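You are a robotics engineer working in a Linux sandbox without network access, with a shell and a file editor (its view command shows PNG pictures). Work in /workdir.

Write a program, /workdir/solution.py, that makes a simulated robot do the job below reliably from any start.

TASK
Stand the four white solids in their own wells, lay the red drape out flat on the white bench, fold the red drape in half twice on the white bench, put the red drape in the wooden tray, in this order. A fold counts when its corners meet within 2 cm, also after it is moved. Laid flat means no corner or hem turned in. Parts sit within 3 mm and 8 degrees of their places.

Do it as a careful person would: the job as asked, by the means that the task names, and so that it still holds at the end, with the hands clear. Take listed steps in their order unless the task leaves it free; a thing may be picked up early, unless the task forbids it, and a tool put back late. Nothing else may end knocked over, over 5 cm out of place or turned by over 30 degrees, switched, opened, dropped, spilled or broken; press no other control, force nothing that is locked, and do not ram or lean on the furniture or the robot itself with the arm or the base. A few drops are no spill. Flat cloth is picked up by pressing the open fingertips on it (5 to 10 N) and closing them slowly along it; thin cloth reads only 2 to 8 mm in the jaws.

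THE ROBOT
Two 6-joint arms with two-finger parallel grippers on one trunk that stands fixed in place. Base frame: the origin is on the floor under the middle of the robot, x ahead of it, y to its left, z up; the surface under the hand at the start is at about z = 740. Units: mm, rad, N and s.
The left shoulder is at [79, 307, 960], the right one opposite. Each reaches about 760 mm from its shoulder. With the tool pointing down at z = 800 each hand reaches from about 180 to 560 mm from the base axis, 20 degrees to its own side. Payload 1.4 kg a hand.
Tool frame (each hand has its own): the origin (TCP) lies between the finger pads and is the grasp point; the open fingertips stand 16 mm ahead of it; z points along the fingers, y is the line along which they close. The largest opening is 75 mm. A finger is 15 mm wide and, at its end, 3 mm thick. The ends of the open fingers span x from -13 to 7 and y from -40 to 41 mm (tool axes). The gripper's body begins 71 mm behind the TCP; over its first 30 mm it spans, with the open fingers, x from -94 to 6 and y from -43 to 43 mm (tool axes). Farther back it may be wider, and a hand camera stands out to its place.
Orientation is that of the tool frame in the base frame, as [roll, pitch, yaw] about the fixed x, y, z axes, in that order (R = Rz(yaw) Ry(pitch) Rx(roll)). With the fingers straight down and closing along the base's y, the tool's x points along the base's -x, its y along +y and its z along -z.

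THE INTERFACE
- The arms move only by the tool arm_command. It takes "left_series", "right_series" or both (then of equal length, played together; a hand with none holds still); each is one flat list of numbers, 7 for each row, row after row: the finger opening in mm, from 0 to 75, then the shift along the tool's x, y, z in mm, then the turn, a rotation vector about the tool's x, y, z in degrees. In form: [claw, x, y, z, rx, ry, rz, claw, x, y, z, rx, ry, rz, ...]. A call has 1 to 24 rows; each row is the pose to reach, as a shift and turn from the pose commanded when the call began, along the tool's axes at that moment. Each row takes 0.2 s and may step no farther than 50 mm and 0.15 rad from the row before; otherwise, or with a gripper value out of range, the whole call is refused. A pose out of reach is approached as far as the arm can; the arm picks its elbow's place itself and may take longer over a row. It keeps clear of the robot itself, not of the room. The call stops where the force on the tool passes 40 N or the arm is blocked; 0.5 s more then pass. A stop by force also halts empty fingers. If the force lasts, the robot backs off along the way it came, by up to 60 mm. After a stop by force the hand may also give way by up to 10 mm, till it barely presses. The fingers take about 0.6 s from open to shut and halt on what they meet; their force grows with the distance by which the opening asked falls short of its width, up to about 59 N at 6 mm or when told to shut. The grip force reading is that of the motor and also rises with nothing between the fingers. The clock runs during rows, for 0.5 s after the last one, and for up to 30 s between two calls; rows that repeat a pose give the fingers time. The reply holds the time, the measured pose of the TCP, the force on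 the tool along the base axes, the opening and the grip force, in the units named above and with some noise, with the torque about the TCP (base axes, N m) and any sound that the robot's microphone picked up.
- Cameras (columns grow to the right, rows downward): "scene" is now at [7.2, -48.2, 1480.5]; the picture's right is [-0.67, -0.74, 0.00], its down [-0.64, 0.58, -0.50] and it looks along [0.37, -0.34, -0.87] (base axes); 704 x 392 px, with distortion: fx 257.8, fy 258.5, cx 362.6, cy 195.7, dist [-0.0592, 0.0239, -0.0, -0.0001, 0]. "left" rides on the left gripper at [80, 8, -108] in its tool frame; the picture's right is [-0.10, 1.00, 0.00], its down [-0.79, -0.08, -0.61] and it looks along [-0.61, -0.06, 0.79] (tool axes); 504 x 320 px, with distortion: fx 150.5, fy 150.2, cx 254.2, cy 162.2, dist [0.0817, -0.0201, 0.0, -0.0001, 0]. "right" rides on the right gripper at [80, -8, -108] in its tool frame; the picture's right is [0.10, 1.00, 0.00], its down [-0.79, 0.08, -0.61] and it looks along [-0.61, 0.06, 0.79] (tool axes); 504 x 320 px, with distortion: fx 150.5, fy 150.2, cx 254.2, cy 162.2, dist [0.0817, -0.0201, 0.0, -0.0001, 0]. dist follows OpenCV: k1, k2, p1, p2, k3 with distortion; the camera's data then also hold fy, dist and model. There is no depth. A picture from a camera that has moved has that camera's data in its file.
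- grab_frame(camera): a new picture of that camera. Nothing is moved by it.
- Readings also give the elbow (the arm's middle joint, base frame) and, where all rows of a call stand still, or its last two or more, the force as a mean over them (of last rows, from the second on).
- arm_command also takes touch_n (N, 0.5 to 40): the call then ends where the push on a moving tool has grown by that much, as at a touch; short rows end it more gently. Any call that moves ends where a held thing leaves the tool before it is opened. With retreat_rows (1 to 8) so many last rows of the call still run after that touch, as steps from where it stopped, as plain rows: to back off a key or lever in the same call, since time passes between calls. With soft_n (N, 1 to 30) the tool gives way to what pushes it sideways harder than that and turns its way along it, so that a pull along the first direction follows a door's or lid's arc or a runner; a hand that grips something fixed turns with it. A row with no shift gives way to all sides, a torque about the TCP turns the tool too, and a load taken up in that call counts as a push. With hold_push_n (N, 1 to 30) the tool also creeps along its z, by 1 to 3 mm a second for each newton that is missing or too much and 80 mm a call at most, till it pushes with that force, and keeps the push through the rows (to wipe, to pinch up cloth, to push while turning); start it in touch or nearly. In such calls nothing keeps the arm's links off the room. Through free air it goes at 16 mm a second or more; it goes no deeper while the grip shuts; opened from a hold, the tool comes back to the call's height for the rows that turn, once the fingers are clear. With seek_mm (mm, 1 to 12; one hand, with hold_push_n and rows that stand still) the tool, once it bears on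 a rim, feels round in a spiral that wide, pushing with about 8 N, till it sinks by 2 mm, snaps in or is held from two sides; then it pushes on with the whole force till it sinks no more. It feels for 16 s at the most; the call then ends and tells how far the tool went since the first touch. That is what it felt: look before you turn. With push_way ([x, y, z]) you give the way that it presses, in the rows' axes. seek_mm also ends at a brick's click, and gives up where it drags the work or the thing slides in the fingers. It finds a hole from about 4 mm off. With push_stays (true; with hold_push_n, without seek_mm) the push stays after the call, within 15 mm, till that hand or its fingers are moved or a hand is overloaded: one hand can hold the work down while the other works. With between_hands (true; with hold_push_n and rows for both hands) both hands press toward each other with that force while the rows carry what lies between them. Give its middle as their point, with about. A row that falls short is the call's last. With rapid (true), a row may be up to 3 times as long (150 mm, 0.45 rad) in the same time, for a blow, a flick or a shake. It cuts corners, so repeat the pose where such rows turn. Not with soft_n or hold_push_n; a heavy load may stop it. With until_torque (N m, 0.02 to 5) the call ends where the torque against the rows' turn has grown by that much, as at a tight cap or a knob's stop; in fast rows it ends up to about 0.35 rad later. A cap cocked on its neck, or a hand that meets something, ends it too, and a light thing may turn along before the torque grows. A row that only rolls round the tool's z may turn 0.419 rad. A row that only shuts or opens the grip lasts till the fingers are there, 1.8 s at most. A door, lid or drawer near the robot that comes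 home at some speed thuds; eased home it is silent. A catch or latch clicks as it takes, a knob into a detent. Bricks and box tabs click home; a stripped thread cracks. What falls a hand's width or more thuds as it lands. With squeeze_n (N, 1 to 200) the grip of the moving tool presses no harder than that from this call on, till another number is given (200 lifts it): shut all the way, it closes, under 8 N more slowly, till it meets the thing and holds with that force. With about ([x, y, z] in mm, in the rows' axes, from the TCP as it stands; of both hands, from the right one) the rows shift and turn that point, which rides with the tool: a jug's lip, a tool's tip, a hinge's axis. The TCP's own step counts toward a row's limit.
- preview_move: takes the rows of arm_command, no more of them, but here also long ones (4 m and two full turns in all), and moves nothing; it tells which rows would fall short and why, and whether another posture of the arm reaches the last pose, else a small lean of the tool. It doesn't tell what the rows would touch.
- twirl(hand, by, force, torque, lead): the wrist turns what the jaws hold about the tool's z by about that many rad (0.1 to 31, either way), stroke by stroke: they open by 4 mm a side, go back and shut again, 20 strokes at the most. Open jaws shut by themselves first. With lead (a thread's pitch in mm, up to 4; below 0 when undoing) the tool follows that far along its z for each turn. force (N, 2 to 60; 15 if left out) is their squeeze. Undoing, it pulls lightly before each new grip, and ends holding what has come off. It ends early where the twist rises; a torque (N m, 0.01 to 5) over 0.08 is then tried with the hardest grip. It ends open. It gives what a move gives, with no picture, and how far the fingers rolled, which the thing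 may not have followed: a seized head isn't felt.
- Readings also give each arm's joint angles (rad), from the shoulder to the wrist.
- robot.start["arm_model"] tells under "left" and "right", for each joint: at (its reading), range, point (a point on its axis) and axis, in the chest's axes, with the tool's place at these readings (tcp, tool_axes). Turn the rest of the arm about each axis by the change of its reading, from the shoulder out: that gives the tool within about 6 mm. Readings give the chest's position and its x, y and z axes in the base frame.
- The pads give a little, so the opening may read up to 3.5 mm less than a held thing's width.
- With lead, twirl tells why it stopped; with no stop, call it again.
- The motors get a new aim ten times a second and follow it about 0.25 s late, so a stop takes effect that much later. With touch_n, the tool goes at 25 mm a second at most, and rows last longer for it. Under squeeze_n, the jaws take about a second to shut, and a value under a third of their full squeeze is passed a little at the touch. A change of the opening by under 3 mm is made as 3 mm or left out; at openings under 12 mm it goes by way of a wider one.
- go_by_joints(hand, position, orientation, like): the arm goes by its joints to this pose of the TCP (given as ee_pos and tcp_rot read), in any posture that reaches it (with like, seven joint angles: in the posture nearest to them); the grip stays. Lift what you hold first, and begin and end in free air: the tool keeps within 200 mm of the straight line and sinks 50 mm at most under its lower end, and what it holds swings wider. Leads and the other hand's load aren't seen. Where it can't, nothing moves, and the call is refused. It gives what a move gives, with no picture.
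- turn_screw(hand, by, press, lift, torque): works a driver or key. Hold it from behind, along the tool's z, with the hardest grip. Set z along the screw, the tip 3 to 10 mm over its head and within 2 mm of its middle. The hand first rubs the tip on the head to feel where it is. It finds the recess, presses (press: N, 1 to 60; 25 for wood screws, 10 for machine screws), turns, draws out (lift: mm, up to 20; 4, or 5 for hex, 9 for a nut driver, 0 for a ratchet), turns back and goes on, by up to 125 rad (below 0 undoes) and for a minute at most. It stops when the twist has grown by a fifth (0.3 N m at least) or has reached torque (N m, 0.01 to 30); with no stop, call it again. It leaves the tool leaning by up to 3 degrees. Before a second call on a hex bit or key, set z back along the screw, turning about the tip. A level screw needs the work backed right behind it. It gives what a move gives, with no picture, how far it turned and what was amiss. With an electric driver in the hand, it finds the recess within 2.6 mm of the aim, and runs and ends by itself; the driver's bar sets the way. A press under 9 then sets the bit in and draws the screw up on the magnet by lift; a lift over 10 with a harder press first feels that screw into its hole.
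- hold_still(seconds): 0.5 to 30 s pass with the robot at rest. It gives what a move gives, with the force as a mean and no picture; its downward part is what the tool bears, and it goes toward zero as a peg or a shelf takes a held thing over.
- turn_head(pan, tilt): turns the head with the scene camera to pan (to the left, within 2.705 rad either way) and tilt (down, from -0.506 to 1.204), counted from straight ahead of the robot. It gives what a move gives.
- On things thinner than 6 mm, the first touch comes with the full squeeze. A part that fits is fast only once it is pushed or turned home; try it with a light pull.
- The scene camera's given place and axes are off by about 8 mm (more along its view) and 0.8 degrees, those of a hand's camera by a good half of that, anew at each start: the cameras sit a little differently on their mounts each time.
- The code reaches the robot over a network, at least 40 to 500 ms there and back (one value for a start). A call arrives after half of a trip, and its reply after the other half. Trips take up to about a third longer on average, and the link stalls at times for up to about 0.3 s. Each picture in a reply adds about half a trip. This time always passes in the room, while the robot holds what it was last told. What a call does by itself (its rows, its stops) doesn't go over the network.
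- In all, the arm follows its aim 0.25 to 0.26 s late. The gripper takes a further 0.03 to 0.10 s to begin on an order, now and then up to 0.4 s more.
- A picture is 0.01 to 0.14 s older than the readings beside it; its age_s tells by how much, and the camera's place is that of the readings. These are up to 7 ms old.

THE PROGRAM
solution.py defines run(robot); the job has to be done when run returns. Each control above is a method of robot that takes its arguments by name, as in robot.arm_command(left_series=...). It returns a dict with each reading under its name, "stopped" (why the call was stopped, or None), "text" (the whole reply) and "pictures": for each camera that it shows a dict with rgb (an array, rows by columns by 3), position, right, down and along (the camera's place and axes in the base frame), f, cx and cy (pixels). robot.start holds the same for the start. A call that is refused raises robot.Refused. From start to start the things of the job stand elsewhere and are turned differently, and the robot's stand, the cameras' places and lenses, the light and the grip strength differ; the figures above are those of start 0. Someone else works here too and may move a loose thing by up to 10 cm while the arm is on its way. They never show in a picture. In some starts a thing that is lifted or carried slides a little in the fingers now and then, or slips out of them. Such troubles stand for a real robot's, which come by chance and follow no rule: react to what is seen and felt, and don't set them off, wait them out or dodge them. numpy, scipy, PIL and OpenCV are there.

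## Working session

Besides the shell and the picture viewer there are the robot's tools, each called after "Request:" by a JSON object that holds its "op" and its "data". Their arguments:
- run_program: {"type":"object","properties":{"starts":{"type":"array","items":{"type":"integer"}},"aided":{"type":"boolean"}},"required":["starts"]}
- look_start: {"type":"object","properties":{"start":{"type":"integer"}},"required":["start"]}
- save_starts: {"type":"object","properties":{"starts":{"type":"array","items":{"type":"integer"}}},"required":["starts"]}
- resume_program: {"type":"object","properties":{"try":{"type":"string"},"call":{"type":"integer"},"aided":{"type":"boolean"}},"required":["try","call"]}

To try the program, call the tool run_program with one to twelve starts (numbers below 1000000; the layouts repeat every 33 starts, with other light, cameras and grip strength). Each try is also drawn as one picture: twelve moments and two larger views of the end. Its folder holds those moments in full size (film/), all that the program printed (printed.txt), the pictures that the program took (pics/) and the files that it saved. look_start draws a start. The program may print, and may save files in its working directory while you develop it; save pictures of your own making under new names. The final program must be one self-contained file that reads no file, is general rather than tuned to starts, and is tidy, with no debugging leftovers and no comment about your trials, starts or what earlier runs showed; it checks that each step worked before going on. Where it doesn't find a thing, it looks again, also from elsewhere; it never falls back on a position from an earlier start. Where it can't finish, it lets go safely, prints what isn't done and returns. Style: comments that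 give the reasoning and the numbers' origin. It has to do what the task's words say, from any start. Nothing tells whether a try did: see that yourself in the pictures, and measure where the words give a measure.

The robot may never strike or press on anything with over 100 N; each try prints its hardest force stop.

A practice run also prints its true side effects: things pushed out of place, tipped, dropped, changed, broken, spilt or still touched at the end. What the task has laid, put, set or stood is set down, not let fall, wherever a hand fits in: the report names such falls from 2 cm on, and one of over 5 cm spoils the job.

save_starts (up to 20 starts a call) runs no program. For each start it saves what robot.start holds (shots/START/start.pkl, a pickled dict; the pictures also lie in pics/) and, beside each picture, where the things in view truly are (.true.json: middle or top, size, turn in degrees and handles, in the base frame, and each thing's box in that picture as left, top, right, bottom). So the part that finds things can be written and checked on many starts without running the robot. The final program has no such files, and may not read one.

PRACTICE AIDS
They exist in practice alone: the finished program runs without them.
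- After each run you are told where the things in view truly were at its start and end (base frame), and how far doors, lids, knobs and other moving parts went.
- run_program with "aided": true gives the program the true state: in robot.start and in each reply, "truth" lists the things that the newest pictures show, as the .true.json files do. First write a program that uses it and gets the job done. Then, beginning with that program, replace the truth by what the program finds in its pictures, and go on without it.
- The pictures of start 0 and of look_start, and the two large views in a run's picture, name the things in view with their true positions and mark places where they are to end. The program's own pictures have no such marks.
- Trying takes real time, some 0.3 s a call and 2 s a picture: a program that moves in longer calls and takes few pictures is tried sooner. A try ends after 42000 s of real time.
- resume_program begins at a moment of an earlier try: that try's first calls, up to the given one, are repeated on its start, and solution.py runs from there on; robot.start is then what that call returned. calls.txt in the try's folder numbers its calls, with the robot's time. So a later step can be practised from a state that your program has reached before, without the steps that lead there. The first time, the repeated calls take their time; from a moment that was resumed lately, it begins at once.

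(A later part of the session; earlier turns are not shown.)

```bash
cd /workdir && cat src/70_see_drape.py src/80_spread.py
```

```text
# ---------------------------------------------------------- seeing the drape

CLOTH_Z = BENCH_Z + 1.5
OUTLINE_STEP = 2.0
ZOOM = 3  # outlines are traced in a picture enlarged so many times
REDNESS = np.float32([1, -2, 1])  # this mix of the colours is near zero for white, grey, wood and blue alike


def cloth_mask(view):
    """The drape in the enlarged picture, cut where its colour is half blended with the ground's."""
    redness = view.colour @ REDNESS
    core = cv2.morphologyEx(np.uint8(view.red & (redness > 0.05)), cv2.MORPH_OPEN, disc(1))
    share = redness / np.maximum(cv2.dilate(cv2.blur(redness, (3, 3)), disc(2)), 0.05)
    share = np.maximum(share * cv2.dilate(core, disc(2)), cv2.erode(core, disc(1)))
    return np.uint8(cv2.resize(share, None, fx=ZOOM, fy=ZOOM, interpolation=cv2.INTER_LINEAR) > 0.5)


def corner_seen(view, place, hems):
    """Where the two hems near a place meet, and how far short of that the cloth ends; None if the view doesn't show it."""
    steps = np.arange(-35, 75)
    spots = at_height(place, CLOTH_Z) + np.dstack(np.meshgrid(steps, steps, indexing="ij")) @ hems
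    redness = sample(cv2.GaussianBlur(view.colour @ REDNESS, (0, 0), 0.5), view.project(spots))
    cloth = np.uint8(redness > np.maximum(0.45 * cv2.dilate(redness, disc(3)), 0.06))
    cloth = cv2.morphologyEx(cloth, cv2.MORPH_OPEN, disc(1))
    tip = min(np.argwhere(cloth), key=sum, default=np.zeros(2, int))
    if abs(steps[tip]).max() > 28:
        return None
    meeting = [np.median(rows[:, at + 8:at + 45].argmax(0)) for rows, at in ((cloth, tip[1]), (cloth.T, tip[0]))]
    return spots[0, 0] + meeting @ hems, (tip - meeting).sum() / 2 ** 0.5


def fit_line(points):
    """A point on the best line, its direction from the first point on, and the scatter about it."""
    middle = points.mean(0)
    _, spread, axes = np.linalg.svd(points - middle, full_matrices=False)
    return middle, axes[0] * np.sign(axes[0] @ (points[-1] - points[0])), spread[1] / len(points) ** 0.5


def crossing(one, other):
    """Where two fitted lines meet."""
    return one[0] + one[1] * np.linalg.lstsq(np.array([one[1], -other[1]]).T, other[0] - one[0], rcond=None)[0][0]


class Tip:
    """A place where an outline juts out, with the two edges that lead away from it."""

    def __init__(self, outline, index):
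        self.index = index
        runs = [outline.run(index, way * DRAPE) for way in (1, -1)]
        # The picture's blur rounds off the first few millimetres.
        lines = [fit_line(run[3:22]) for run in runs]
        _, self.hems, scatters = zip(*lines)
        self.angle = np.arccos(np.clip(np.dot(*self.hems), -1, 1))
        self.bluntness = norm(crossing(*lines) - runs[0][0])
        self.p = crossing(*lines) if self.bluntness < 7 else runs[0][0]
        self.scatter = max(scatters)
        self.lengths = [self.smooth_length(run) for run in runs]
        inside = self.p + np.mgrid[8:41:4, 8:41:4].reshape(2, -1).T @ np.array(self.hems)
        self.roughness = np.log(sample(outline.view.grey, outline.view.project(inside)) + 0.02).std()
        doubts = [(self.angle - np.pi / 2) / 0.2, self.bluntness / 10, self.scatter / 1.0, self.roughness / 0.1,
                  60 / sum(self.lengths)]
        self.cornerness = 1 / (1 + np.square(doubts).sum() ** 2)

    @staticmethod
    def smooth_length(run):
        """How far an edge goes on without a kink."""
        ways = unit(run[10:] - run[3:-7])
        kinks = np.append((ways[7:] * ways[:-7]).sum(1) < np.cos(0.4), True)
        return (kinks.argmax() + 12) * OUTLINE_STEP


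class Outline:
    """The drape's outline in a view, as points on the bench, anticlockwise."""

    def __init__(self, view):
        self.view = view
        contours = cv2.findContours(cloth_mask(view), cv2.RETR_EXTERNAL, cv2.CHAIN_APPROX_NONE)[0]
        contour = max(contours, key=cv2.contourArea, default=())
        if len(contour) < 60 * ZOOM:
            raise Failed("the drape is not to be seen")
        points = view.on_plane((contour[:, 0] + 0.5) / ZOOM - 0.5, CLOTH_Z)
        points = np.clip(np.mean([np.roll(points, k, 0) for k in range(-2, 3)], 0), -1200, 1200)
        area = cv2.contourArea(np.float32(points[:, :2]), oriented=True)
        points, self.area = points[::1 if area > 0 else -1], abs(area)
        way = np.cumsum(norm(points - np.roll(points, 1, 0)))
        stops = np.arange(0, way[-1], OUTLINE_STEP)
        self.points = np.array([np.interp(stops, way, k, period=way[-1]) for k in points.T]).T

    def run(self, index, length):
        """The points from index on for so many mm, clockwise if that is below zero."""
        steps = np.sign(length) * np.arange(abs(length) / OUTLINE_STEP)
        return self.points[(index + steps.astype(int)) % len(self.points)]

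    def tips(self):
        ahead, behind = (unit(np.roll(self.points, k, 0) - self.points) for k in (-9, 9))
        turn = np.arctan2(np.cross(ahead, behind)[:, 2], -(ahead * behind).sum(1))
        sharpest = turn >= np.max([np.roll(turn, k) for k in range(-9, 10)], 0)
        # Where the robot cuts the outline off, one of its dark parts lies right beside it.
        robot = np.uint8((self.view.open == 0) & ~self.view.red & (self.view.grey < 0.5))
        seen = sample(cv2.dilate(robot, disc(3)), self.view.project(self.points)) == 0
        return [Tip(self, i) for i in np.flatnonzero(sharpest & seen & (turn > 0.45))]

    def end(self, way):
        """The tip that lies farthest that way."""
        return Tip(self, (self.points @ way).argmax())

    def chord(self, place, way):
        """The first and the last point of the outline on the line that runs through a place that way."""
        off = abs((self.points - place) @ np.cross(UP, way))
        points = self.points[off < off.min() + OUTLINE_STEP]
        return points[np.argsort(points @ way)[[0, -1]]]

    def lack(self, place):
        """How far a place lies outside the outline."""
        return -cv2.pointPolygonTest(np.float32(self.points[:, :2]), tuple(place[:2]), True)

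    def agreement(self, view, place):
        """How well another view agrees on the cloth round a place: its overlap over the union."""
        spots = at_height(place, CLOTH_Z) + np.mgrid[-90:91:6, -90:91:6, 0:1].reshape(3, -1).T
        (was_red, was_bare), (is_red, is_bare) = (sample(np.dstack([v.red & v.open, v.bench]), v.project(spots)).T
                                                  for v in (self.view, view))
        overlap = (was_red & is_red).sum() + 1
        return overlap / (overlap + (was_red & is_bare | was_bare & is_red).sum())

    def edge(self, place, out, along):
        """How far beyond a place the edge lies that faces out, over the 50 mm that follow along it; or None."""
        normals = np.cross(unit(np.roll(self.points, -4, 0) - np.roll(self.points, 4, 0)), UP)
        bare = sample(self.view.open, self.view.project(self.points + 3 * normals)) > 0
        beyond, aside = (self.points - place) @ out, (self.points - place) @ along
        beyond = beyond[bare & (normals @ out > 0.85) & (abs(beyond) < 30) & (abs(aside - 25) < 25)]
        return np.median(beyond) if len(beyond) > 5 else None


class Quad:
    """Four corners fitted to an outline, anticlockwise from the far left one as seen along yaw."""

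    def __init__(self, outline, yaw):
        self.outline = outline
        box = cv2.boxPoints(cv2.minAreaRect(np.float32(outline.points[:, :2])))
        ways = sorted(box - box.mean(0), key=lambda way: (heading(way) - yaw) % (2 * np.pi))
        # Each corner is the point that lies farthest out between the box's two sides there.
        ends = [(outline.points[:, :2] @ (unit(way - ways[i - 1]) + unit(way - ways[i - 3]))).argmax()
                for i, way in enumerate(ways)]
        runs = [outline.run(a, max(30, (b - a) % len(outline.points)) * OUTLINE_STEP)
                for a, b in zip(ends, np.roll(ends, -1))]
        # The sides' ends are left out, so that a corner that is turned in is found where it belongs.
        self.corners = np.array([crossing(*(fit_line(run[len(run) // 9:len(run) * 2 // 5])
                                            for run in (runs[i - 1][::-1], runs[i]))) for i in range(4)])
        sides = np.roll(self.corners, -1, 0) - self.corners
        self.p, self.lengths, self.out = self.corners.mean(0), norm(sides), np.cross(unit(sides), UP)
        self.middles = self.corners + sides / 2
        self.blunt = np.array([outline.lack(corner) for corner in self.corners])
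        self.waves = np.array([abs((run[len(run) // 9:-len(run) // 9] - corner) @ out).max()
                               for run, corner, out in zip(runs, self.corners, self.out)])
        print("   quad", self.p[:2], "len", self.lengths, "blunt", self.blunt, "waves", self.waves, "area %.3f" % (outline.area / DRAPE ** 2))  # dev
# ------------------------------------------------------- spreading the drape

LAYS = 40     # in all; most heaps lie flat after two to five, a folded drape after some more
BLUNT = 11.0  # the blur of the head's pictures rounds a corner off by up to so much, that of a hand's by 3 mm less
CORNER = 0.3  # from this cornerness on, a tip is taken for one of the drape's own corners
HANG = DRAPE - 28          # how much of the drape hangs from a pinched edge
PLEATED_HANG = DRAPE - 48  # and from a pleated hem
DEEP = 120.0  # so much cloth beyond a grip weighs enough to open its crease in the next lay
DRAWN_BY = 25.0  # how far inside its hems the drape is pressed when it is slid


def near_hem(sheet):
    """The left and the right end of the side of a prism that faces the robot."""
    return sheet.place(sheet.corners[1:3])


def is_spread(quad):
    """Whether all four hems lie out, whatever the corners look like."""
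    return quad.outline.area > 0.82 * DRAPE ** 2 and abs(quad.lengths - DRAPE).max() < 50 and quad.waves.max() < 35


def is_unrolled(quad):
    """Whether no hem is turned in; that would take two or three of the cloth's 17 mm kinks off a side."""
    return is_spread(quad) and (DRAPE - quad.lengths).max() < 24 and quad.waves.max() < 20


def flaw(quad):
    """How far the drape is from flat; above 1, a ridge or a corner would spoil the folds.

    Slack along the sides hides where their middle is. The other two hems can be pulled taut,
    and a corner that is turned in by just one kink can be stroked out.
    """
    slack, diagonals = DRAPE - quad.lengths, norm(quad.corners[:2] - quad.corners[2:])
    return max(*slack / [16, 30, 16, 30], np.ptp(diagonals) / 30, quad.blunt.max() / 18, quad.waves.max() / 12)


class Edge:
    """A stretch of the outline, anticlockwise from one tip to another."""

    def __init__(self, outline, a, b):
        self.tips, self.span, way = (a, b), norm(b.p - a.p), unit(b.p - a.p)
        self.across = np.cross(UP, way)
        points = outline.run(a.index, (b.index - a.index) % len(outline.points) * OUTLINE_STEP)
        self.share = len(points) / len(outline.points)
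        self.bulge, self.hollow = ((a.p - points) @ self.across).max(), ((points - a.p) @ self.across).max()

    @property
    def likeness(self):
        """How much it looks like a whole hem, from 0 to about 1."""
        straight = 1 / (1 + (self.bulge / 20) ** 2 + (self.hollow / 40) ** 2)
        return np.prod([tip.cornerness + 0.2 for tip in self.tips]) * straight * (1 - abs(1 - self.span / DRAPE)) ** 2

    @property
    def is_hem(self):
        """A hem that is rolled in is shorter than this, and a fold between two corners bulges."""
        return (-45 < self.span - DRAPE < 13 and self.bulge < 22 and self.hollow < 15
                and max(tip.cornerness for tip in self.tips) > CORNER)


class Spreading:
    """The second step: from a heap to a flat square.

    Two tips of the outline are lifted, pulled apart and drawn over the bench, till a whole
    hem trails out. Then the drape is lifted by that hem and laid again.
    """

    def __init__(self, hands):
        self.cell, self.hands, self.site = hands.cell, hands, None
        self.lays = 0        # how many have been begun
        self.by_hem = 0      # how often on end it has been laid by a hem
        self.last_held = []  # where the hands let go
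        self.missed = []     # where they have got no hold since then
        self.folded = False  # whether folds that went wrong are to be undone

    def look(self):
        view, site = self.cell.glance(), self.site
        self.site = clear_site(self.cell, site)
        quad = Quad(Outline(view if self.site is site else self.cell.glance()), self.site.yaw)
        drape("spread"); keep(self.cell, site=(self.site.p, self.site.R), by_hem=self.by_hem); show(quad.outline.view, [], "spread", [quad.outline.points])  # dev
        if is_spread(quad): print("   flaw %.2f" % flaw(quad), norm(quad.corners[:2] - quad.corners[2:])); sides("spread")  # dev
        return quad

    def run(self):
        tolerance, mishaps = 1.0, 0
        while self.lays < LAYS and mishaps < 6:
            self.lays += 1
            try:
                quad = self.look()
                if is_unrolled(quad):
                    for side, ends in [(3, [0, 3]), (1, [1, 2])] * (not mishaps):
                        self.hands.smooth(*quad.corners[ends], -quad.out[side])
                    quad = self.look()
                    if is_spread(quad) and flaw(quad) < tolerance and self.corners_lie_out(quad):
                        return
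                    # The head's camera may see it a little small, however well it lies.
                    tolerance = min(1.4, tolerance + 0.1)
                self.folded &= quad.outline.area < 0.54 * DRAPE ** 2 and np.median(quad.waves) < 12
                self.lay_anew(quad)
                mishaps = 0
            except Failed as trouble:
                print(f"Taking the drape anew: {trouble}.")
                self.hands.give_up(self.site)
                mishaps += 1
        raise Failed("the drape would not lie flat")

    def corners_lie_out(self, quad):
        """Flatten the corners one by one; the head's camera overlooks a small curl, which the folds would make a large one."""
        for i, corner in enumerate(quad.corners):
            blunt = self.hands.flatten(corner, -quad.out[[i, i - 1]])
            if blunt is not None:
                quad.blunt[i] = blunt + 3
            # After very many lays, a doubtful corner is put up with.
            if quad.blunt[i] > BLUNT + 0.3 + 0.3 * max(0, self.lays - 20):
                return False
        return True

    def lay_anew(self, quad):
        grips, turn, by_hem = self.choose(quad)
        self.missed += [grip.pinch.inner for grip in grips]
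        if type(grips[0].pinch) is Dab:
            self.hands.draw(quad.outline, np.array([grip.pinch.p for grip in grips]),
                            self.landing().mean(0) + DRAWN_BY * self.site.R[:, 0], turn)
            return
        self.hands.approach(grips, quad.outline)
        # Where a flap may lie, only the top layer is taken: a fold that is gripped stays folded.
        self.take(grips, FIRM if by_hem or is_spread(quad) or type(grips[-1].pinch) is Pinch else LIGHT)
        self.by_hem = by_hem * (self.by_hem + 1)
        if by_hem:
            self.lay_by_hem()
        elif len(grips) == 2:
            self.lay(turn)
        else:
            self.trail(*grips)
        self.missed = []
        self.last_held = [at_height(fingertips(grip.arm.goal), BENCH_Z) for grip in grips] * (len(grips) == 2)

    def landing(self):
        """Where the ends of a hem are set down: on the site's near side, or as little beyond as both hands need."""
        places = (near_hem(self.site) + shift * self.site.R[:, 0] for shift in range(0, 61, 10))
        return next((ends for ends in places if self.hands.pair(*self.hands.toes(ends))), near_hem(self.site))

    def promise(self, tip):
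        """A factor that makes a tip the less worth trying, the more often it has been tried in vain."""
        return 0.3 ** sum(norm(tip.p - p) < 60 for p in self.missed)

    def edges(self, outline):
        """Edges with their merits, the one that is likeliest to be a hem first."""
        edges = []
        for a, b in itertools.permutations(outline.tips(), 2):
            edge = Edge(outline, a, b)
            merit = edge.likeness * self.promise(a) * self.promise(b) * self.cell.chance.uniform(0.7, 1)
            # The same grips would only give the same shape again.
            if self.last_held and cdist([a.p, b.p], self.last_held).min(1).max() < 70:
                merit *= 0.1 + 0.5 * a.cornerness * b.cornerness
            edges += [(merit, edge)] * bool(edge.span > 170 and edge.share < 0.55)
        return sorted(edges, key=first, reverse=True)

    def turn(self, left, right):
        """The turn that lines two places up with the site."""
        return wrap(self.site.yaw + np.pi / 2 - heading(left - right))

    def tip_pleats(self, outline, tip, across):
        """Pleats on a tip, if possible so deep that the flap beyond them opens again."""
        pleats = [pleat for deeper in (25.0, 0.0) for pleat in corner_pleats(tip, across, deeper)
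                  if outline.lack(pleat.inner) < -11 and outline.lack(pleat.outer) < -6]
        for pleat in pleats:
            pleat.merit += norm(pleat.outer - tip.p) / 150
        return pleats or corner_pleats(tip, across, 0.0)

    def heap_grips(self, outline):
        """Grips on a heap's front; a gathered square keeps its hems round the outside, so that is about one hem."""
        back, leftward = self.cell.bench.R.T[:2]
        left = outline.end(leftward - back)
        for forward in 0.35, 0.8, 1.6:
            right = outline.end(-leftward - forward * back)
            pinches = [pinch for pinch in tip_pinches(right.p, (back, leftward), 2 * back) if outline.lack(pinch.inner) < -10]
            if pinches:
                yield self.hands.pair(corner_pleats(left, back, 12.0), pinches), self.turn(left.p, right.p), False

    def deep_grips(self, quad):
        """Grips on both sides, to turn the drape over: that brings the far hem near and brushes it on its other face."""
        away = unit(quad.middles[3] - quad.middles[1])
        beyond = min(DRAPE - DEEP, norm(quad.middles[3] - quad.middles[1]) - 70)
        ends = quad.outline.chord(quad.middles[3] - beyond * away, np.cross(away, UP))
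        return self.hands.pair(*zip(middle_pleats(*ends))), self.turn(*ends), False

    def sliding_grips(self, tips, ways):
        """Grips by which an edge that faces the robot is slid nearer, unless it lies there already."""
        turn, far = abs(self.turn(*tips)), norm(np.mean(tips, 0) - self.landing().mean(0))
        return turn < 0.8 and (turn > 0.2 or far > 30) and self.hands.pair(*(
            dabs(tip + DRAWN_BY * sum(hems), hems[0]) for tip, hems in zip(tips, ways)))

    def choose(self, quad):
        """The grips for the next lay, the turn that lines them up with the site, and whether they hold a hem."""
        for grips, turn, by_hem in self.choices(quad):
            if grips and abs(turn) < 1.9:
                return grips, turn, by_hem
        raise Failed("no part of the drape is within reach")

    def hem_choices(self, ends, tips):
        """Grips on a hem, or if that lies too far off, those by which it is first slid nearer."""
        ways, turn = hem_ways(*ends), self.turn(*ends)
        yield self.hands.hem_pair([diagonal_pleat(*end) for end in zip(tips, ways)], self.landing()), turn, True
        yield self.sliding_grips(tips, ways), turn, False

    def edge_choice(self, outline, edges):
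        """The best grips on the two tips of an edge."""
        best = 0.0, None, 0.0
        for merit, edge in edges:
            for tips in itertools.permutations(edge.tips):
                turn = self.turn(tips[0].p, tips[1].p)
                if merit > best[0] and abs(turn) < 1.9:
                    grips = self.hands.pair(*(self.tip_pleats(outline, tip, edge.across) for tip in tips))
                    # Fingers that close along the lifted edge curl the hems beside it.
                    share = np.prod([0.3 + 0.7 * (grip.pinch.way @ edge.across) ** 4 for grip in grips or ()])
                    if share < 0.5 or not grips:
                        slide = tips == edge.tips and self.sliding_grips(*zip(*((tip.p, tip.hems) for tip in tips)))
                        grips, share = (slide, 0.5) if slide else (grips, share * bool(grips))
                    if grips: print("  pair %.3f %.2f" % (merit, share), [(t.p[:2].round().tolist(), round(float(t.cornerness), 2), is_corner(t.p)) for t in tips])  # dev
                    best = max(best, (merit * share * (1 - 0.15 * turn ** 2), grips, turn), key=first)
        return *best[1:], False

    def choices(self, quad):
        outline, edges = quad.outline, self.edges(quad.outline)[:12]
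        if outline.area < 0.38 * DRAPE ** 2 and len(self.missed) < 4 and not self.last_held:
            yield from self.heap_grips(outline)
        if is_spread(quad) and len(self.missed) < 8:
            near = quad.corners[1:3]
            # A lay by the hem takes out slack and brushes out the far hem, but leaves the held one rolled in.
            if self.by_hem < 1 + is_unrolled(quad) and quad.blunt[slice(4) if self.by_hem else slice(1, 3)].max() < BLUNT:
                yield from self.hem_choices(near, near + np.maximum(quad.blunt[1:3, None], 0) * unit(quad.p - near))
            yield self.deep_grips(quad)
        if not self.by_hem and not self.folded:
            for tips in (edge.tips for _, edge in edges if edge.is_hem and self.promise(edge.tips[0]) > 0.05):
                yield from self.hem_choices(*[np.array([tip.p for tip in tips])] * 2)
        if outline.area > 0.7 * DRAPE ** 2 and self.by_hem and len(self.missed) < 4:
            yield self.deep_grips(quad)
        yield self.edge_choice(outline, edges)
        for tip in sorted(outline.tips(), reverse=True,
                          key=lambda tip: self.promise(tip) * (tip.cornerness + self.cell.chance.uniform(0, 0.5))):
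            yield self.hands.grips(self.cell.nearest_arm(tip.p), self.tip_pleats(outline, tip, tip.hems[0]))[:1], 0.0, False

    def take(self, grips, force):
        """Pinch; a hand that gets nothing tries again, harder and farther in, as a raised tip looks farther out than it is."""
        self.hands.pinch(grips, force)
        for grip in grips:
            for more in 1.5, 5.0:
                if grip.arm.width < EMPTY:
                    deeper = type(grip.pinch)(grip.pinch.inner + (6 + 3 * more) * grip.pinch.way, grip.pinch.way)
                    self.hands.pinch([Grip(grip.arm, deeper, grip.yaw, grip.lean)], force + more)
            if grip.arm.width < EMPTY:
                raise Moved("the fingers got no cloth")

    def hang(self):
        """How far the drape hangs down from the fingers, as the head sees it."""
        view, drops = self.cell.look(), np.arange(0, HANG + 10, 8)
        left, right = (fingertips(arm.pose) for arm in self.cell.arms)
        spots = left + np.outer(np.linspace(-0.2, 1.2, 21), right - left) - drops[:, None, None] * UP
        show(view, [], "hang", [spots.reshape(-1, 3)[::3]], 1)  # dev
        return drops[sample(np.uint8(view.red), view.project(spots)).any(1)].max(initial=210)

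    def lay(self, turn):
        """Lift the drape clear, pull it taut and draw it away over the bench, so that its free corners come to lie near."""
        hands, site = self.hands, self.site
        hands.raise_both(120, rest=0)
        hands.carry(hands.abreast(site, hands.span, (-40, HANG + 45)), rz(turn), step=35)
        span = hands.stretch(560)
        # The head misjudges the hang by up to 45 mm, and a hem that touches the bench on the way in is tucked under on the way out.
        top = min(self.hang() + 45, HANG + 10)
        hands.carry(hands.abreast(site, span, (-170, top + 25), (-190, top)), rest=4)
        print("   hangs", top); trace(self.cell, "hangs", site, False)  # dev
        # The way begins shallow and is longer than the drape, so that the bench brushes the hem out.
        span = min(span, DRAPE)
        end = self.farthest(span, 40, np.arange(min(top - 90, 250), 120, -20))
        hands.carry(hands.abreast(site, span, (-30, top - 85), (end - 15, 45), (end, 25)), step=28)
        hands.release(site.R[:, 0])

    def lay_by_hem(self):
        """The same toward the robot, so that it lands with the same face up and the pleats can be opened again."""
        hands, site = self.hands, self.site
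        grips = hands.landing(self.landing())
        # The cloth hangs flat from fingers that close square to it and point along its diagonals.
        hanging = {grip.arm: tilted(side * site.R[:, 1], 45) @ rz(side * np.pi / 4) @ grip.R
                   for grip, side in zip(grips, (1, -1))}
        hands.raise_both(120, rest=0)
        hands.carry(hands.abreast(site, hands.span, (40, PLEATED_HANG + 45)), hands.turns_to(hanging), step=35)
        span = hands.stretch(520)
        # The longer the way back, the tauter the drape lands.
        x = self.farthest(span, PLEATED_HANG + 22, np.arange(310, 200, -20))
        hands.carry(hands.abreast(site, span, (x, PLEATED_HANG + 22), (x, PLEATED_HANG)), rest=4)
        trace(self.cell, "hang", site, False)  # dev
        hands.set_down(grips, span)

    def farthest(self, span, height, stations):
        """The first of some stations on the site's axis over which the drape can be held, else the last."""
        cell, site = self.cell, self.site
        for x in stations[:-1]:
            sheet = site.at(site.place((x - HALF) * level(0)))
            corners = sheet.place(sheet.corners)
            # A hem hangs some 15 mm narrower on either side than it lies.
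            room = min(cell.edge_gap(corners).min() + 25, cell.wall_gap(corners, 0) + 5, room_round(sheet, [cell.holder]) + 5)
            if (x < HALF or room > 0) and self.hands.can_hold(self.hands.abreast(site, span, (x, height))):
                print("   farthest", x, "of", stations[0])  # dev
                return x
        print("   farthest", stations[-1], "of", stations[0])  # dev
        return stations[-1]

    def trail(self, grip):
        """With one hand, string the drape out across the site, where both hands get at it."""
        side = -SIDE[grip.arm.hand]
        way = self.site.place(np.array([[0, -60 * side, HANG], [0, 170 * side, 20]]))
        self.hands.carry({grip.arm: [fingertips(grip.arm.goal) + 200 * UP, *way]}, step=20)
        self.hands.release(side * self.site.R[:, 1])
```

```bash
cd /workdir && sed -n 1,300p src/75_hands.py
```

```text
# -------------------------------------------------------- handling the drape

FINGERTIP = np.array([0.0, 0.0, TIP])
TIP_HALF = 7.0  # half the length of a fingertip's end
PRESS = 7.0  # N
FIRM = 10.0  # N; with less, the wrist's friction can keep one of two open fingers off the cloth
LIGHT = 4.0  # N; this gathers only the top layer
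EMPTY = 0.6  # shut fingers read 0 mm, with one layer between them 1.4 mm or more


class Pinch:
    """Where the two fingertips come down: the inner one on the cloth, where it stays, and the
    outer one on the bench beside it, from where it shoves the edge against the other."""

    span = 58.0
    tipped = 0.033  # rad; the outer finger stands 2 mm lower, so that no edge gets under it
    drift = 0.5     # the share of the span by which the hand moves as it shuts
    rise = 0.0      # the height of the point midway between the fingertips

    def __init__(self, inner, way, merit=0.0, span=None):
        self.inner, self.way, self.merit, self.span = at_height(inner, BENCH_Z), way, merit, span or self.span
        self.p, self.outer = self.inner - self.span / 2 * way, self.inner - self.span * way
        self.yaw = heading(way) + np.pi / 2


class Pleat(Pinch):
    """A pinch with both fingertips on the cloth.

    The cloth keeps the crease of a pinch, so that an edge stays turned in after it.
    A pleat, though, can be drawn flat again by the fingers that made it.
    """

    span, tipped = 56.0, 0.0
    drift = 0.35   # a hand that is ahead of its fingers rocks onto the inner one
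    margin = 16.0  # from the hems to the outer fingertip, which may land 8 mm off
    depth = span + margin


class CornerPleat(Pleat):
    """A short pleat, for a corner that juts out of a heap by little."""

    span, margin = 48.0, 10.0


class DiagonalPleat(Pleat):
    """A pleat across a corner; two of them are opened by pulling the corners apart."""

    span, margin = 58.0, 28.0


class Toe(DiagonalPleat):
    """The fingers of such a pleat when it is open again; only the outer one bears on the cloth."""

    tipped, drift = 0.12, 0.0
    rise = DiagonalPleat.span / 2 * np.sin(tipped)


class MiddlePleat(Pleat):
    """A pleat that both fingers gather alike, so that its ridge forms midway."""

    span, drift = 50.0, 0.0


class Scoop(Pinch):
    """Slanted fingers, of which the outer one slides under an edge that stands up, 2 mm over the bench."""

    span, tipped = 40.0, 0.55
    rise = 2 + span / 2 * np.sin(tipped)


class Dab(Pinch):
    """Shut fingertips that only press on the cloth."""

    span, tipped = 0.0, 0.0


class Spread(Dab):
    """Open fingertips that only press on the cloth."""

    span = 74.0


def dabs(place, way):
    """Ways to press shut fingertips on a place."""
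    return [Dab(place, rz(turn) @ way) for turn in np.arange(4) * np.pi / 4]


def diagonal_pleat(corner, hems, kind=DiagonalPleat):
    """A pleat whose crest cuts a corner off, given the ways of the two hems from there."""
    way = unit(hems[0] + hems[1])
    return kind(corner + (kind.margin + kind.span) * way, way)


def hem_ways(left, right):
    """The ways of the two hems from either end of a third, as seen from outside the cloth."""
    along = unit(right - left)
    return [(way, np.cross(UP, along)) for way in (along, -along)]


def middle_pleats(left, right, margins=(Pleat.margin, Pleat.margin), kind=MiddlePleat):
    """Pleats at both ends of a line along which the drape is to be lifted."""
    along = unit(right - left)
    away = np.cross(UP, along)
    return [kind(end + margin * way + kind.span / 2 * away, away)
            for end, way, margin in zip((left, right), (along, -along), margins)]


def tip_pinches(point, hems, across):
    """Ways to pinch a tip of the cloth; it hangs best from fingers that close across the lifted edge."""
    middle = unit(hems[0] + hems[1])
    # From here on the cloth is wide enough for a fingertip that is a few millimetres off.
    base = point + min(14 / norm(np.cross(middle, hems[0])), 30) * middle
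    ways = [rz(np.radians(skew)) @ middle for skew in range(-45, 46, 15)]
    return [Pinch(base + 30 * way, way, 0.2 * way @ across) for way in ways]


def corner_pleats(tip, across, deeper):
    """Ways to pleat a tip, so much deeper in than its width demands."""
    lifted, side = sorted(tip.hems, key=lambda hem: hem @ across)
    outer = tip.p + (Pleat.margin * lifted + CornerPleat.margin * side) / max(np.sin(tip.angle), 0.45)
    ways = (unit(side + share * lifted) for share in (0.0, 0.25, 0.55, 1.0))
    return [CornerPleat(outer + (deeper + CornerPleat.span) * way, way, way @ side - 0.6) for way in ways]


class Grip:
    """A way for an arm to stand on a pinch."""

    def __init__(self, arm, pinch, yaw, lean):
        self.arm, self.pinch, self.yaw, self.lean = arm, pinch, yaw, lean
        self.R = turn_matrix(pinch.tipped * np.cross(pinch.way, UP)) @ tool_turn(yaw, lean)
        self.facing = np.sign(self.R[:, 1] @ pinch.way)  # which of the fingers is the inner one
        self.merit = pinch.merit - 0.3 * lean ** 2
        # From the middle of a fingertip's end to its lowest corner.
        self.heel = -TIP_HALF * np.clip(8 * self.R[2, 0], -1, 1) * self.R[:, 0]
        self.q = arm.joints(*self.pose())

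    def turns_into(self, other):
        """Whether the hand gets from this grip to another with the same finger inside, by the short way round."""
        return (self.arm, self.facing) == (other.arm, other.facing) and abs(self.yaw - other.yaw) < 2.2

    def pose(self, height=0.0, shut=False):
        """The tool's pose with the lowest corners of its fingertips so high over the bench."""
        middle = self.pinch.p + shut * self.pinch.drift * self.pinch.span * self.pinch.way
        return middle + (self.pinch.rise + height - self.heel[2]) * UP - self.R @ FINGERTIP, self.R


def resampled(points, count):
    """So many points at even steps along a broken line, its first point left out."""
    return spread_over(points, count, np.cumsum(np.append(0, norm(np.diff(points, axis=0)) + 1e-6)))


def give_way(wishes, tilts, obstacles=()):
    """Tilt hands about their fingertips ({arm: (place, turn)}) no more than reach, obstacles and each other demand.

    The search begins at tilts, a rotation vector for each hand. Gives the new
    tilts, the joint angles by hand, and by how much the worst margin falls short.
    """
    def poses(x):
        turns = [turn_matrix(tilt) @ R for tilt, (_, R) in zip(x.reshape(-1, 3), wishes.values())]
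        return {arm: (tip - R @ FINGERTIP, R) for R, (arm, (tip, _)) in zip(turns, wishes.items())}

    def joints(x):
        return {arm.hand: arm.joints(*pose) for arm, pose in poses(x).items()}

    def lacks(x):
        margins = [arm.leeways(*pose) - 0.1 for arm, pose in poses(x).items()]
        for p, R in poses(x).values():
            balls = OPEN_HAND[BEHIND_FINGERS]
            margins += [[(thing.gap(p + balls[:, :3] @ R.T) - balls[:, 3] - 12).min() / 100] for thing in obstacles]
        if len(wishes) == 2:
            margins.append([(arms_gap(**joints(x)) - ARMS_APART) / 150])
        return np.maximum(-np.concatenate(margins), 0)

    def residuals(x):
        # A twist about the vertical wrinkles the cloth more than a tilt does.
        return np.concatenate([x * np.tile([1, 1, 1.5], len(wishes)), 0.7 * (x - tilts), 15 * lacks(x)])

    if tilts.any() or lacks(tilts).any():
        tilts = least_squares(lambda x: residuals(x - 1), tilts + 1, diff_step=2e-3, ftol=1e-2, xtol=1e-3,
                              x_scale=0.1, max_nfev=25).x.round(3) - 1
    return tilts, joints(tilts), lacks(tilts).max()


def tilted(toward, degrees):
    """The turn that takes the top of an upright hand that way."""
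    return turn_matrix(np.radians(degrees) * np.cross(UP, toward))


def openings(grips):
    return {grip.arm: grip.pinch.span for grip in grips}


def fingertips(pose):
    return pose[0] + pose[1] @ FINGERTIP


class Hands:
    """Pinching, carrying and releasing cloth."""

    def __init__(self, cell):
        self.cell = cell
        self.held = {}     # the grip of each arm that holds cloth
        self.bearing = {}  # the turn that is wished for its hand
        self.tilt = {}     # and how that has given way

    def obstacles(self, tray):
        """What the hands must keep clear of; of the tray, only its walls."""
        walls = [TRAY_WALL.at(tray.place(136 * level(side)), tray.R @ rz(side)) for side in np.arange(4) * np.pi / 2]
        return walls + [thing for thing in self.cell.obstacles(but=SHEET) if thing is not self.cell.tray]

    def grips(self, arm, pinches, tray=None):
        """The grips of an arm on any of the pinches that are within its reach, the best first."""
        grips, obstacles, balls = [], self.obstacles(tray or self.cell.tray), hand_balls(pinches[0].span)
        balls = balls[balls[:, 2] < 0]  # the fingertips are meant to touch the bench
        pinches = [pinch for pinch in pinches if min(
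            thing.gap(np.linspace(pinch.outer, pinch.inner, 4) + 6 * UP).min() for thing in obstacles) > 15]
        for pinch, flip in itertools.product(pinches, (0, np.pi)):
            azimuth = heading(pinch.p - arm.shoulder)
            for lean in LEANS:
                grip = Grip(arm, pinch, azimuth + wrap(pinch.yaw + flip - azimuth), lean)
                ease = self.cell.ease(arm, *grip.pose(), balls, obstacles)
                grip.merit += min(ease, 0.45) - 0.03 * abs(grip.yaw - azimuth)
                grips += [grip] * bool(ease > 0.05)
        return sorted(grips, key=lambda grip: -grip.merit)

    def pair(self, for_left, for_right, suits=bool, tray=None, apart=ARMS_APART):
        """The best grips of both hands, on their choices of pinches, that keep the arms apart, or None."""
        lefts = list(filter(suits, self.grips(self.cell.left, for_left, tray)))
        pairs = itertools.product(lefts, lefts and filter(suits, self.grips(self.cell.right, for_right, tray)))
        for pair in sorted(pairs, key=lambda pair: -pair[0].merit - pair[1].merit)[:8000]:
            if (arms_gap(pair[0].q, pair[1].q) > apart
                    and arms_gap(*(grip.arm.joints(*grip.pose(LIFT)) for grip in pair)) > apart):
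                return pair
        return None

    def toes(self, ends):
        """The fingers on the ends of a hem that has been set down."""
        return [[diagonal_pleat(end, hems, Toe)] for end, hems in zip(ends, hem_ways(*ends))]

    def hem_pair(self, pleats, goals):
        """Grips on the ends of a hem with which it can be set down again at goals, or None."""
        landings = [grip for arm, toes in zip(self.cell.arms, self.toes(goals)) for grip in self.grips(arm, toes)]
        return self.pair(*zip(pleats), lambda grip: any(grip.turns_into(landing) for landing in landings))

    def hover(self, grips):
        self.cell.travel_all({grip.arm: grip.pose(LIFT) for grip in grips}, claw=openings(grips), rest=0)
        self.cell.play({grip.arm: grip.arm.line(*grip.pose(40), 20) for grip in grips})

    def approach(self, grips, outline):
        """Bring the hands over their pinches, and see that the drape still lies as in outline."""
        cell = self.cell
        self.hover(grips)
        views = [cell.look(grip.arm) for grip in grips]
        shares = [outline.agreement(view, grip.pinch.p) for grip, view in zip(grips, views)]
        for grip, view in zip(grips, views): show(view, [], "over" + grip.arm.hand[0], [outline.points[::3], [grip.pinch.inner, grip.pinch.outer]], 1)  # dev
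        for grip, share in zip(grips, shares): print("   agreement %.2f" % share, grip.arm.hand, grip.pinch.inner[:2], np.degrees([grip.yaw, grip.lean]).round(), "%.2f" % grip.merit, type(grip.pinch).__name__)  # dev
        if min(shares) < 0.75:
            # Glare can hide the cloth's colour from a hand's camera, so the head has the last word.
            view = cell.glance()
            if min(outline.agreement(view, grip.pinch.p) for grip in grips) < 0.88:
                raise Moved("the drape no longer lies where it was seen")
            self.hover(grips)

    def press(self, grips, force, within=np.inf):
        """Set the fingertips down, within so many mm along the line on which they close, and press them on.

        Under the push the cloth goes along with them, so it is the first touch that counts.
        """
        cell, arms = self.cell, [grip.arm for grip in grips]
        cell.play({grip.arm: grip.arm.line(*grip.pose(30), 20, rows=3) for grip in grips}, claw=openings(grips))
        cell.settle(arms, tries=2)
        # A push that begins in the air would swing the soft hand aside.
        cell.play({grip.arm: grip.arm.line(*grip.pose(-1), 5) for grip in grips}, rest=1)
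        if any(arm.pose[0][2] > arm.goal[0][2] + 18 for arm in arms):
            raise Moved("a finger has landed on something")
        print("   touch", *[arm.pose[0] - arm.goal[0] for arm in arms])  # dev
        for _ in range(4):
            misses = {grip: (grip.pinch.p - fingertips(grip.arm.pose)) @ grip.pinch.way for grip in grips}
            if within < 99: print("   misses", np.array(list(misses.values())))  # dev
            aims = {grip.arm: grip.arm.goal[0] + 0.7 * miss * grip.pinch.way
                    for grip, miss in misses.items() if abs(miss) > within}
            if not aims:
                break
            cell.play({arm: arm.line(arm.goal[0] + 8 * UP, rows=2) + [arm.joints(aim + 20 * UP, arm.goal[1])] * 2
                       for arm, aim in aims.items()}, rest=0)
            cell.play({arm: arm.line(aim, step=5) for arm, aim in aims.items()}, rest=1)
        cell.play({arm: arm.line(arm.goal[0] + UP, rows=3) for arm in arms}, push=-force * UP)
        for grip in grips:
            self.bearing[grip.arm], self.tilt[grip.arm] = grip.R, np.zeros(3)

    def pinch(self, grips, force):
        """Press the open fingertips down, close them slowly and lift them a little.

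        It takes the force only to start the pleat; at the end it would draw in more cloth than was meant.
        """
        cell, arms = self.cell, [grip.arm for grip in grips]
        self.press(grips, force)
        for arm in arms: print("   pressed", arm.hand, arm.pose[0] - arm.goal[0], arm.force)  # dev
        self.held.update({grip.arm: grip for grip in grips})
        cell.play({grip.arm: grip.arm.line(*grip.pose(shut=True), rows=10) for grip in grips},
```

```bash
cd /workdir && sed -n 300,569p src/75_hands.py
```

```text
        cell.play({grip.arm: grip.arm.line(*grip.pose(shut=True), rows=10) for grip in grips},
                  push=-0.65 * force * UP, claw=0.0)
        for arm in arms: print("   shut", arm.hand, arm.pose[0] - arm.goal[0], arm.force)  # dev
        cell.play({grip.arm: grip.arm.line(*grip.pose(15, shut=True), 7) for grip in grips})
        print("   widths", [arm.width for arm in arms], "call", SPY[0].calls)  # dev

    def scoop(self, grips, far):
        """Set the fingers down, advance them so far and shut them."""
        cell, arms = self.cell, [grip.arm for grip in grips]
        cell.play({grip.arm: grip.arm.line(*grip.pose(25), 20, rows=2) for grip in grips}, claw=openings(grips))
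        cell.settle(arms, tries=2)
        cell.play({grip.arm: grip.arm.line(*grip.pose(), 6) for grip in grips}, rest=0)
        cell.play({grip.arm: grip.arm.line(grip.arm.goal[0] + far * grip.pinch.way, step=6) for grip in grips})
        print("   scoop", *[g.arm.pose[0] - g.arm.goal[0] for g in grips]); trace(cell, "under", look=cell.right)  # dev
        cell.stay(arms, 6, claw=0.0)
        for grip in grips:
            self.held[grip.arm], self.bearing[grip.arm], self.tilt[grip.arm] = grip, grip.R, np.zeros(3)
        if any(arm.width < EMPTY for arm in arms):
            raise Moved("the fingers got no cloth")

    def course(self, ways, vectors, step):
        """Joint rows that take the fingertips along broken lines ({arm: points}) while the hands turn by rotation vectors.

        Cloth doesn't mind a twist, so the hands give way as far as the arms need it. Also gives
        how they have given way in the end, and by how much each row falls short of its margins.
        """
        lines = [[fingertips(arm.goal), *points] for arm, points in ways.items()]
        count = int(max(*150 * norm(list(vectors.values())),
                        *(norm(np.diff(line, axis=0)).sum() for line in lines)) / step) + 1
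        tilts, rows, lacks = np.concatenate([self.tilt[arm] for arm in ways]), [], []
        for t, *places in zip(np.arange(1, count + 1) / count, *(resampled(line, count) for line in lines)):
            near = [thing for thing in self.cell.obstacles(but=SHEET) if thing.gap(np.array(places)).min() < 180]
            tilts, joints, lack = give_way({arm: (p, turn_matrix(t * vectors[arm]) @ self.bearing[arm])
                                            for arm, p in zip(ways, places)}, tilts, near)
            rows.append(joints)
            lacks.append(lack)
        return rows, tilts.reshape(-1, 3), lacks

    def carry(self, ways, turn=np.eye(3), step=25.0, **options):
        """Take the fingertips along broken lines while the hands turn by a matrix, or by one each."""
        vectors = {arm: turn_vector(turn[arm] if isinstance(turn, dict) else turn) for arm in ways}
        rows, tilts, lacks = self.course(ways, vectors, step)
        if max(lacks) > 0.02 or abs(tilts).max() > 0.5: print("   lack %.2f" % max(lacks), np.degrees(tilts).round().ravel())  # dev
        if max(lacks) > 0.2:
            raise Failed("the hands cannot carry the drape that way")
        for arm, tilt in zip(ways, tilts):
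            self.tilt[arm], self.bearing[arm] = tilt, turn_matrix(vectors[arm]) @ self.bearing[arm]
        self.cell.play({arm: [row[arm.hand] for row in rows] for arm in ways}, **options)
        if any(arm.claw == 0 and arm.width < EMPTY for arm in self.held):
            raise Failed("the drape has slipped from the fingers")

    def can_hold(self, ways):
        """Whether the hands, borne as they are, get along these ways with ease."""
        _, tilts, lacks = self.course(ways, {arm: np.zeros(3) for arm in ways}, 25.0)
        return max(lacks) < 0.03 and norm(tilts).max() < 1.4

    def slide_plan(self, start, end, turn):
        """The best grips at both ends of a slide, during which the hand turns; None if there are none."""
        plans = []
        for arm, way in itertools.product(self.cell.arms, np.arange(12) * np.pi / 12):
            ends = [self.grips(arm, [Spread(p + Spread.span / 2 * level(yaw), level(yaw))])
                    for p, yaw in ((start, way), (end, way + turn))]
            plans += [(a.merit + b.merit, a, b) for a, b in itertools.product(*ends) if abs(b.yaw - a.yaw - turn) < 1]
        return max(plans, key=first)[1:] if plans else None

    def slide(self, outline, start, end, turn):
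        """Press two spread fingertips on the folded drape and take it along the bench."""
        plan = self.slide_plan(start, end, turn)
        if not plan:
            raise Failed("no hand can slide the folded drape there")
        start, end = plan
        self.approach([start], outline)
        self.press([start], 4)
        count = int(max(norm(end.pinch.p - start.pinch.p) / 12, abs(end.yaw - start.yaw) / 0.08)) + 2
        knots = spread_over([(grip.yaw, grip.lean, *grip.pinch.p) for grip in (start, end)], count)
        rows = [Grip(start.arm, Dab(p, level(yaw + np.pi / 2)), yaw, lean).q for yaw, lean, *p in knots]
        self.cell.play({start.arm: rows}, push=-3 * UP)
        print("   slid", start.arm.pose[0] - start.arm.goal[0], start.arm.force, np.degrees(turn_vector(start.arm.pose[1] @ start.arm.goal[1].T)))  # dev
        self.cell.move(start.arm, start.arm.goal[0] + LIFT * UP, step=12, rest=0)

    @property
    def span(self):
        """How far the fingertips of the two hands are apart."""
        return norm(fingertips(self.cell.left.pose) - fingertips(self.cell.right.pose))

    def raise_both(self, height, rest=2):
        self.carry({arm: [fingertips(arm.goal) + height * UP] for arm in self.cell.arms}, step=16, rest=rest)

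    def draw(self, outline, spots, middle, turn):
        """Press on two spots of the drape and slide them along the bench, till their middle is elsewhere and they have turned."""
        start, arms = spots.mean(0), self.cell.arms
        grips = self.pair(*(dabs(spot, unit(spot - start)) for spot in spots))
        if not grips:
            raise Failed("the hands cannot both reach the drape")
        self.approach(grips, outline)
        self.press(grips, 3)
        # The hands part a little, lest they push up a ridge.
        self.carry({arm: [at_height(start + t * (middle - start), BENCH_Z + 2) + rz(t * turn) @ (arm_of + 4 * t * unit(arm_of))
                          for t in np.linspace(0, 1, 9)[1:]] for arm, arm_of in zip(arms, spots - start)},
                   rz(turn), step=12, push=-2 * UP)
        self.raise_both(LIFT)

    def smooth(self, left, right, inward):
        """Stroke two corners outward, which topples one that stands up, press them flat and pull their hem taut.

        The pull goes along the threads; across them it would ruck the cloth up.
        """
        cell, along = self.cell, unit(left - right)
        outward = dict(zip(cell.arms, (along, -along)))
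        ways = [unit(inward - way) for way in outward.values()]
        grips = self.pair(*(dabs(corner + 14 * way, along) for corner, way in zip((left, right), ways)),
                          apart=ARMS_APART + 70)  # the strokes begin so much closer together
        if not grips:
            return
        self.hover(grips)
        cell.play({grip.arm: grip.arm.line(grip.pose(25)[0] + 50 * way, step=15) for grip, way in zip(grips, ways)}, rest=0)
        cell.play({grip.arm: grip.arm.line(grip.pose(8)[0] + 45 * way, step=6) for grip, way in zip(grips, ways)})
        cell.settle(cell.arms, tries=1)
        print("   skim", *[arm.pose[0] - arm.goal[0] for arm in cell.arms])  # dev
        cell.play({grip.arm: grip.arm.line(*grip.pose(7), 9) for grip in grips}, rest=1)
        cell.play({grip.arm: grip.arm.line(*grip.pose(), rows=3) for grip in grips}, push=-6 * UP)
        was = self.span  # dev
        cell.play({arm: arm.line(arm.goal[0] + 12 * way, rows=5) for arm, way in outward.items()},
                  push={arm: 6.0 * (0.5 * way - UP) for arm, way in outward.items()})
        print("   pulled %.0f" % (self.span - was), *[(arm.pose[0] - arm.goal[0]) for arm in cell.arms])  # dev
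        self.ease_off(outward)

    def flatten(self, corner, hems):
        """Look closely at a corner and stroke it out if need be; gives how blunt it is left, or None if it isn't seen."""
        cell, inward = self.cell, unit(hems.sum(0))
        pinches = [Dab(corner + 15 * inward, rz(turn) @ inward, -0.2 * abs(turn)) for turn in np.arange(-3, 5) * np.pi / 8]
        grips = [grip for arm in cell.arms for grip in self.grips(arm, pinches)]
        if not grips:
            return None
        grip = max(grips, key=lambda grip: grip.merit)
        cell.park([arm for arm in cell.arms if arm is not grip.arm])
        cell.travel(grip.arm, *grip.pose(LIFT), rest=0)
        for strokes in range(3):
            cell.move(grip.arm, *grip.pose(40), step=20, claw=Pleat.span)
            view = cell.look(grip.arm)
            seen = corner_seen(view, corner, hems)
            show(view, [], "corner", [[corner], [seen[0] if seen else corner]], 1); corner_truth(corner, seen, grip, view, inward, strokes)  # dev
            if not seen:
                return None
            # Seen from over the cloth, a tip that stands up 12 mm looks as if it lay farther out.
            slant = (view.p - corner) @ inward / (view.p[2] - BENCH_Z)
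            if strokes == 2 or seen[1] < (6 if strokes else min(5 - 12 * slant, 6)):
                return seen[1]
            self.stroke(grip, seen[0], inward, max(36, 25 + 2 * seen[1]), strokes)

    def stroke(self, grip, corner, inward, length, again):
        """Skim the shut fingertips outward to the very tip of a corner, and press it down."""
        def place(depth, height):
            return grip.pose(height)[0] + at_height(corner + depth * inward - grip.pinch.p - grip.heel, 0)

        cell, arm = self.cell, grip.arm
        cell.move(arm, place(length, 28), step=12, claw=0.0, rest=1)
        cell.move(arm, place(length, 7 - 3 * again), step=6)
        cell.settle([arm], tries=1)
        print("   skim", arm.pose[0] - arm.goal[0])  # dev
        cell.move(arm, place(5.5, 6 - 3 * again), step=8, rest=1)
        print("   skimmed", arm.pose[0] - arm.goal[0], "%.1f" % ((fingertips(arm.pose) + grip.heel - corner) @ inward))  # dev
        cell.play({arm: arm.line(place(5.5, 0), rows=3)}, push=-5 * (UP + 0.3 * inward))
        print("   dabbed", arm.pose[0] - arm.goal[0], "%.1f" % ((fingertips(arm.pose) + grip.heel - corner) @ inward))  # dev
        cell.move(arm, place(5.5, 22), step=8, rest=0)

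    def ease_off(self, outward):
        """End a pull ({arm: its way}) and rise; hands that rose while pulling would snatch the cloth along."""
        self.cell.play({arm: arm.line(arm.goal[0] - 4 * way, rows=2) for arm, way in outward.items()}, push=-3 * UP, rest=0)
        self.cell.play({arm: arm.line(arm.goal[0] + LIFT * UP, step=15) for arm in outward}, rest=0)

    def abreast(self, frame, span, *stations):
        """Ways for both hands, span apart, through stations (x, z) of a frame."""
        return {arm: [frame.place(np.array([x, side * span / 2, z])) for x, z in stations]
                for arm, side in zip(self.cell.arms, (1, -1))}

    def landing(self, ends):
        """The grips in which the hands that hold a hem leave its ends at these places."""
        grips = self.pair(*self.toes(ends), lambda grip: self.held[grip.arm].turns_into(grip))
        if not grips:
            raise Failed("the hem cannot be set down there")
        return grips

    def turns_to(self, bearings):
        return {arm: R @ self.bearing[arm].T for arm, R in bearings.items()}

    def set_down(self, grips, span):
        """Bring the pleated corners down from the far side, press on their flaps and draw them apart.

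        The fingers land pointing outward while they close in a little, which splays the flaps out.
        """
        cell, inner = self.cell, np.array([grip.pinch.inner for grip in grips])
        along = unit(inner[0] - inner[1])
        frame = SHEET.at(inner.mean(0), rz(heading(along) - np.pi / 2))
        splayed = {grip.arm: tilted(grip.pinch.way, 35) @ grip.R for grip in grips}
        self.carry(self.abreast(frame, span, (62, 52)), self.turns_to(splayed), step=20, rest=0)
        self.carry(self.abreast(frame, span, (42, 34)), step=12, rest=0)
        self.carry(self.abreast(frame, span - 20, (40, 8)), step=8, rest=0)
        self.held, outward = {}, dict(zip(cell.arms, (along, -along)))
        pushes = {grip.arm: -PRESS * (UP + 0.4 * grip.pinch.way) for grip in grips}

        def slide(apart, station, **options):
            places = self.abreast(frame, apart, station)
            return {grip.arm: grip.arm.line(places[grip.arm][0] - grip.R @ FINGERTIP, grip.R, **options) for grip in grips}

        cell.play(slide(span - 20, (36, -1), step=25))
        cell.stay(cell.arms, 2, push=-PRESS * UP, rest=0)
        trace(cell, "set", frame, False)  # dev
        cell.play(slide(span, (0, -1), step=9), push=pushes, rest=0)
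        cell.play(slide(span + 14, (-20, Toe.rise - 1), rows=9), Toe.span, pushes, rest=0)
        trace(cell, "opened", frame, False)  # dev
        was = norm(cell.left.pose[0] - cell.right.pose[0])  # dev
        cell.play({arm: arm.line(arm.goal[0] + 8 * way, rows=3) for arm, way in outward.items()},
                  push={arm: PRESS * (0.5 * way - UP) for arm, way in outward.items()})
        print("   tauten %.0f" % (norm(cell.left.pose[0] - cell.right.pose[0]) - was), *[(arm.pose[0] - arm.goal[0], arm.force) for arm in cell.arms])  # dev
        self.ease_off(outward)

    def release(self, toward, opening=50.0, comb=()):
        """Open toward one side only, so that the finger that bears on the cloth doesn't drag it, and rise.

        The pinched hem stands up between the fingers and would topple back. To comb it flat,
        the fingertips first pass points that are given from where they are, with heights over the bench.
        """
        opened, ways, middle = {}, {}, np.mean([arm.goal[0] for arm in self.held], 0)
        for arm in self.held:
            p, R = arm.goal
            out = opening / 2 * R[:, 1] * np.sign(R[:, 1] @ (toward + 0.5 * unit(p - middle)))
            opened[arm] = [fingertips(arm.goal) + out + 2 * max(0.0, -out[2]) * UP]
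            foot = at_height(opened[arm][0], BENCH_Z + abs(out[2]) + TIP_HALF * abs(R[2, 0]))
            ways[arm] = opened[arm] + [foot + point for point in comb]
        self.carry(opened, step=6, claw=opening)
        self.carry({arm: way + [way[-1] + LIFT * UP] for arm, way in ways.items()}, step=10 if len(comb) else 20)
        self.held = {}

    def give_up(self, site):
        """After a mishap: lower what is still held onto the site, and get the hands clear."""
        cell = self.cell
        self.held = {arm: grip for arm, grip in self.held.items() if arm.claw == 0 and arm.width > EMPTY}
        idle = [arm for arm in cell.arms if arm not in self.held]
        try:
            if idle:
                cell.let_go(idle, Pinch.span)
                cell.park(idle)
            if self.held:
                tips = {arm: fingertips(arm.goal) for arm in self.held}
                middle = np.mean(list(tips.values()), 0)
                # Cloth that hangs is drawn out over the site; cloth that lies is left there.
                way = [at_height(middle, BENCH_Z + 20)]
                if middle[2] > CLEAR_Z:
                    way = site.place(np.array([[-60, 0, middle[2] - BENCH_Z], [130, 0, 20]]))
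                self.carry({arm: tip - middle + np.array(way) for arm, tip in tips.items()}, step=20)
                self.release(site.R[:, 0])
        except Failed as trouble:
            print(f"Letting go where the hands are: {trouble}.")
            for arm in cell.arms:
                arm.claw = Pinch.span
            cell.back_off(cell.arms)
            self.held = {}

    def stretch(self, most):
        """Draw the hands apart till the cloth between them is taut; gives their distance."""
        left, right = arms = self.cell.arms
        while True:
            ends = [fingertips(arm.goal) for arm in arms]
            asked, span = norm(ends[0] - ends[1]), self.span
            if asked - span > 18 or asked > most:
                print("   stretch %.0f %.0f" % (asked, span))  # dev
                return span
            out = 10 * unit(ends[0] - ends[1])
            self.carry({left: [ends[0] + out], right: [ends[1] - out]})
```

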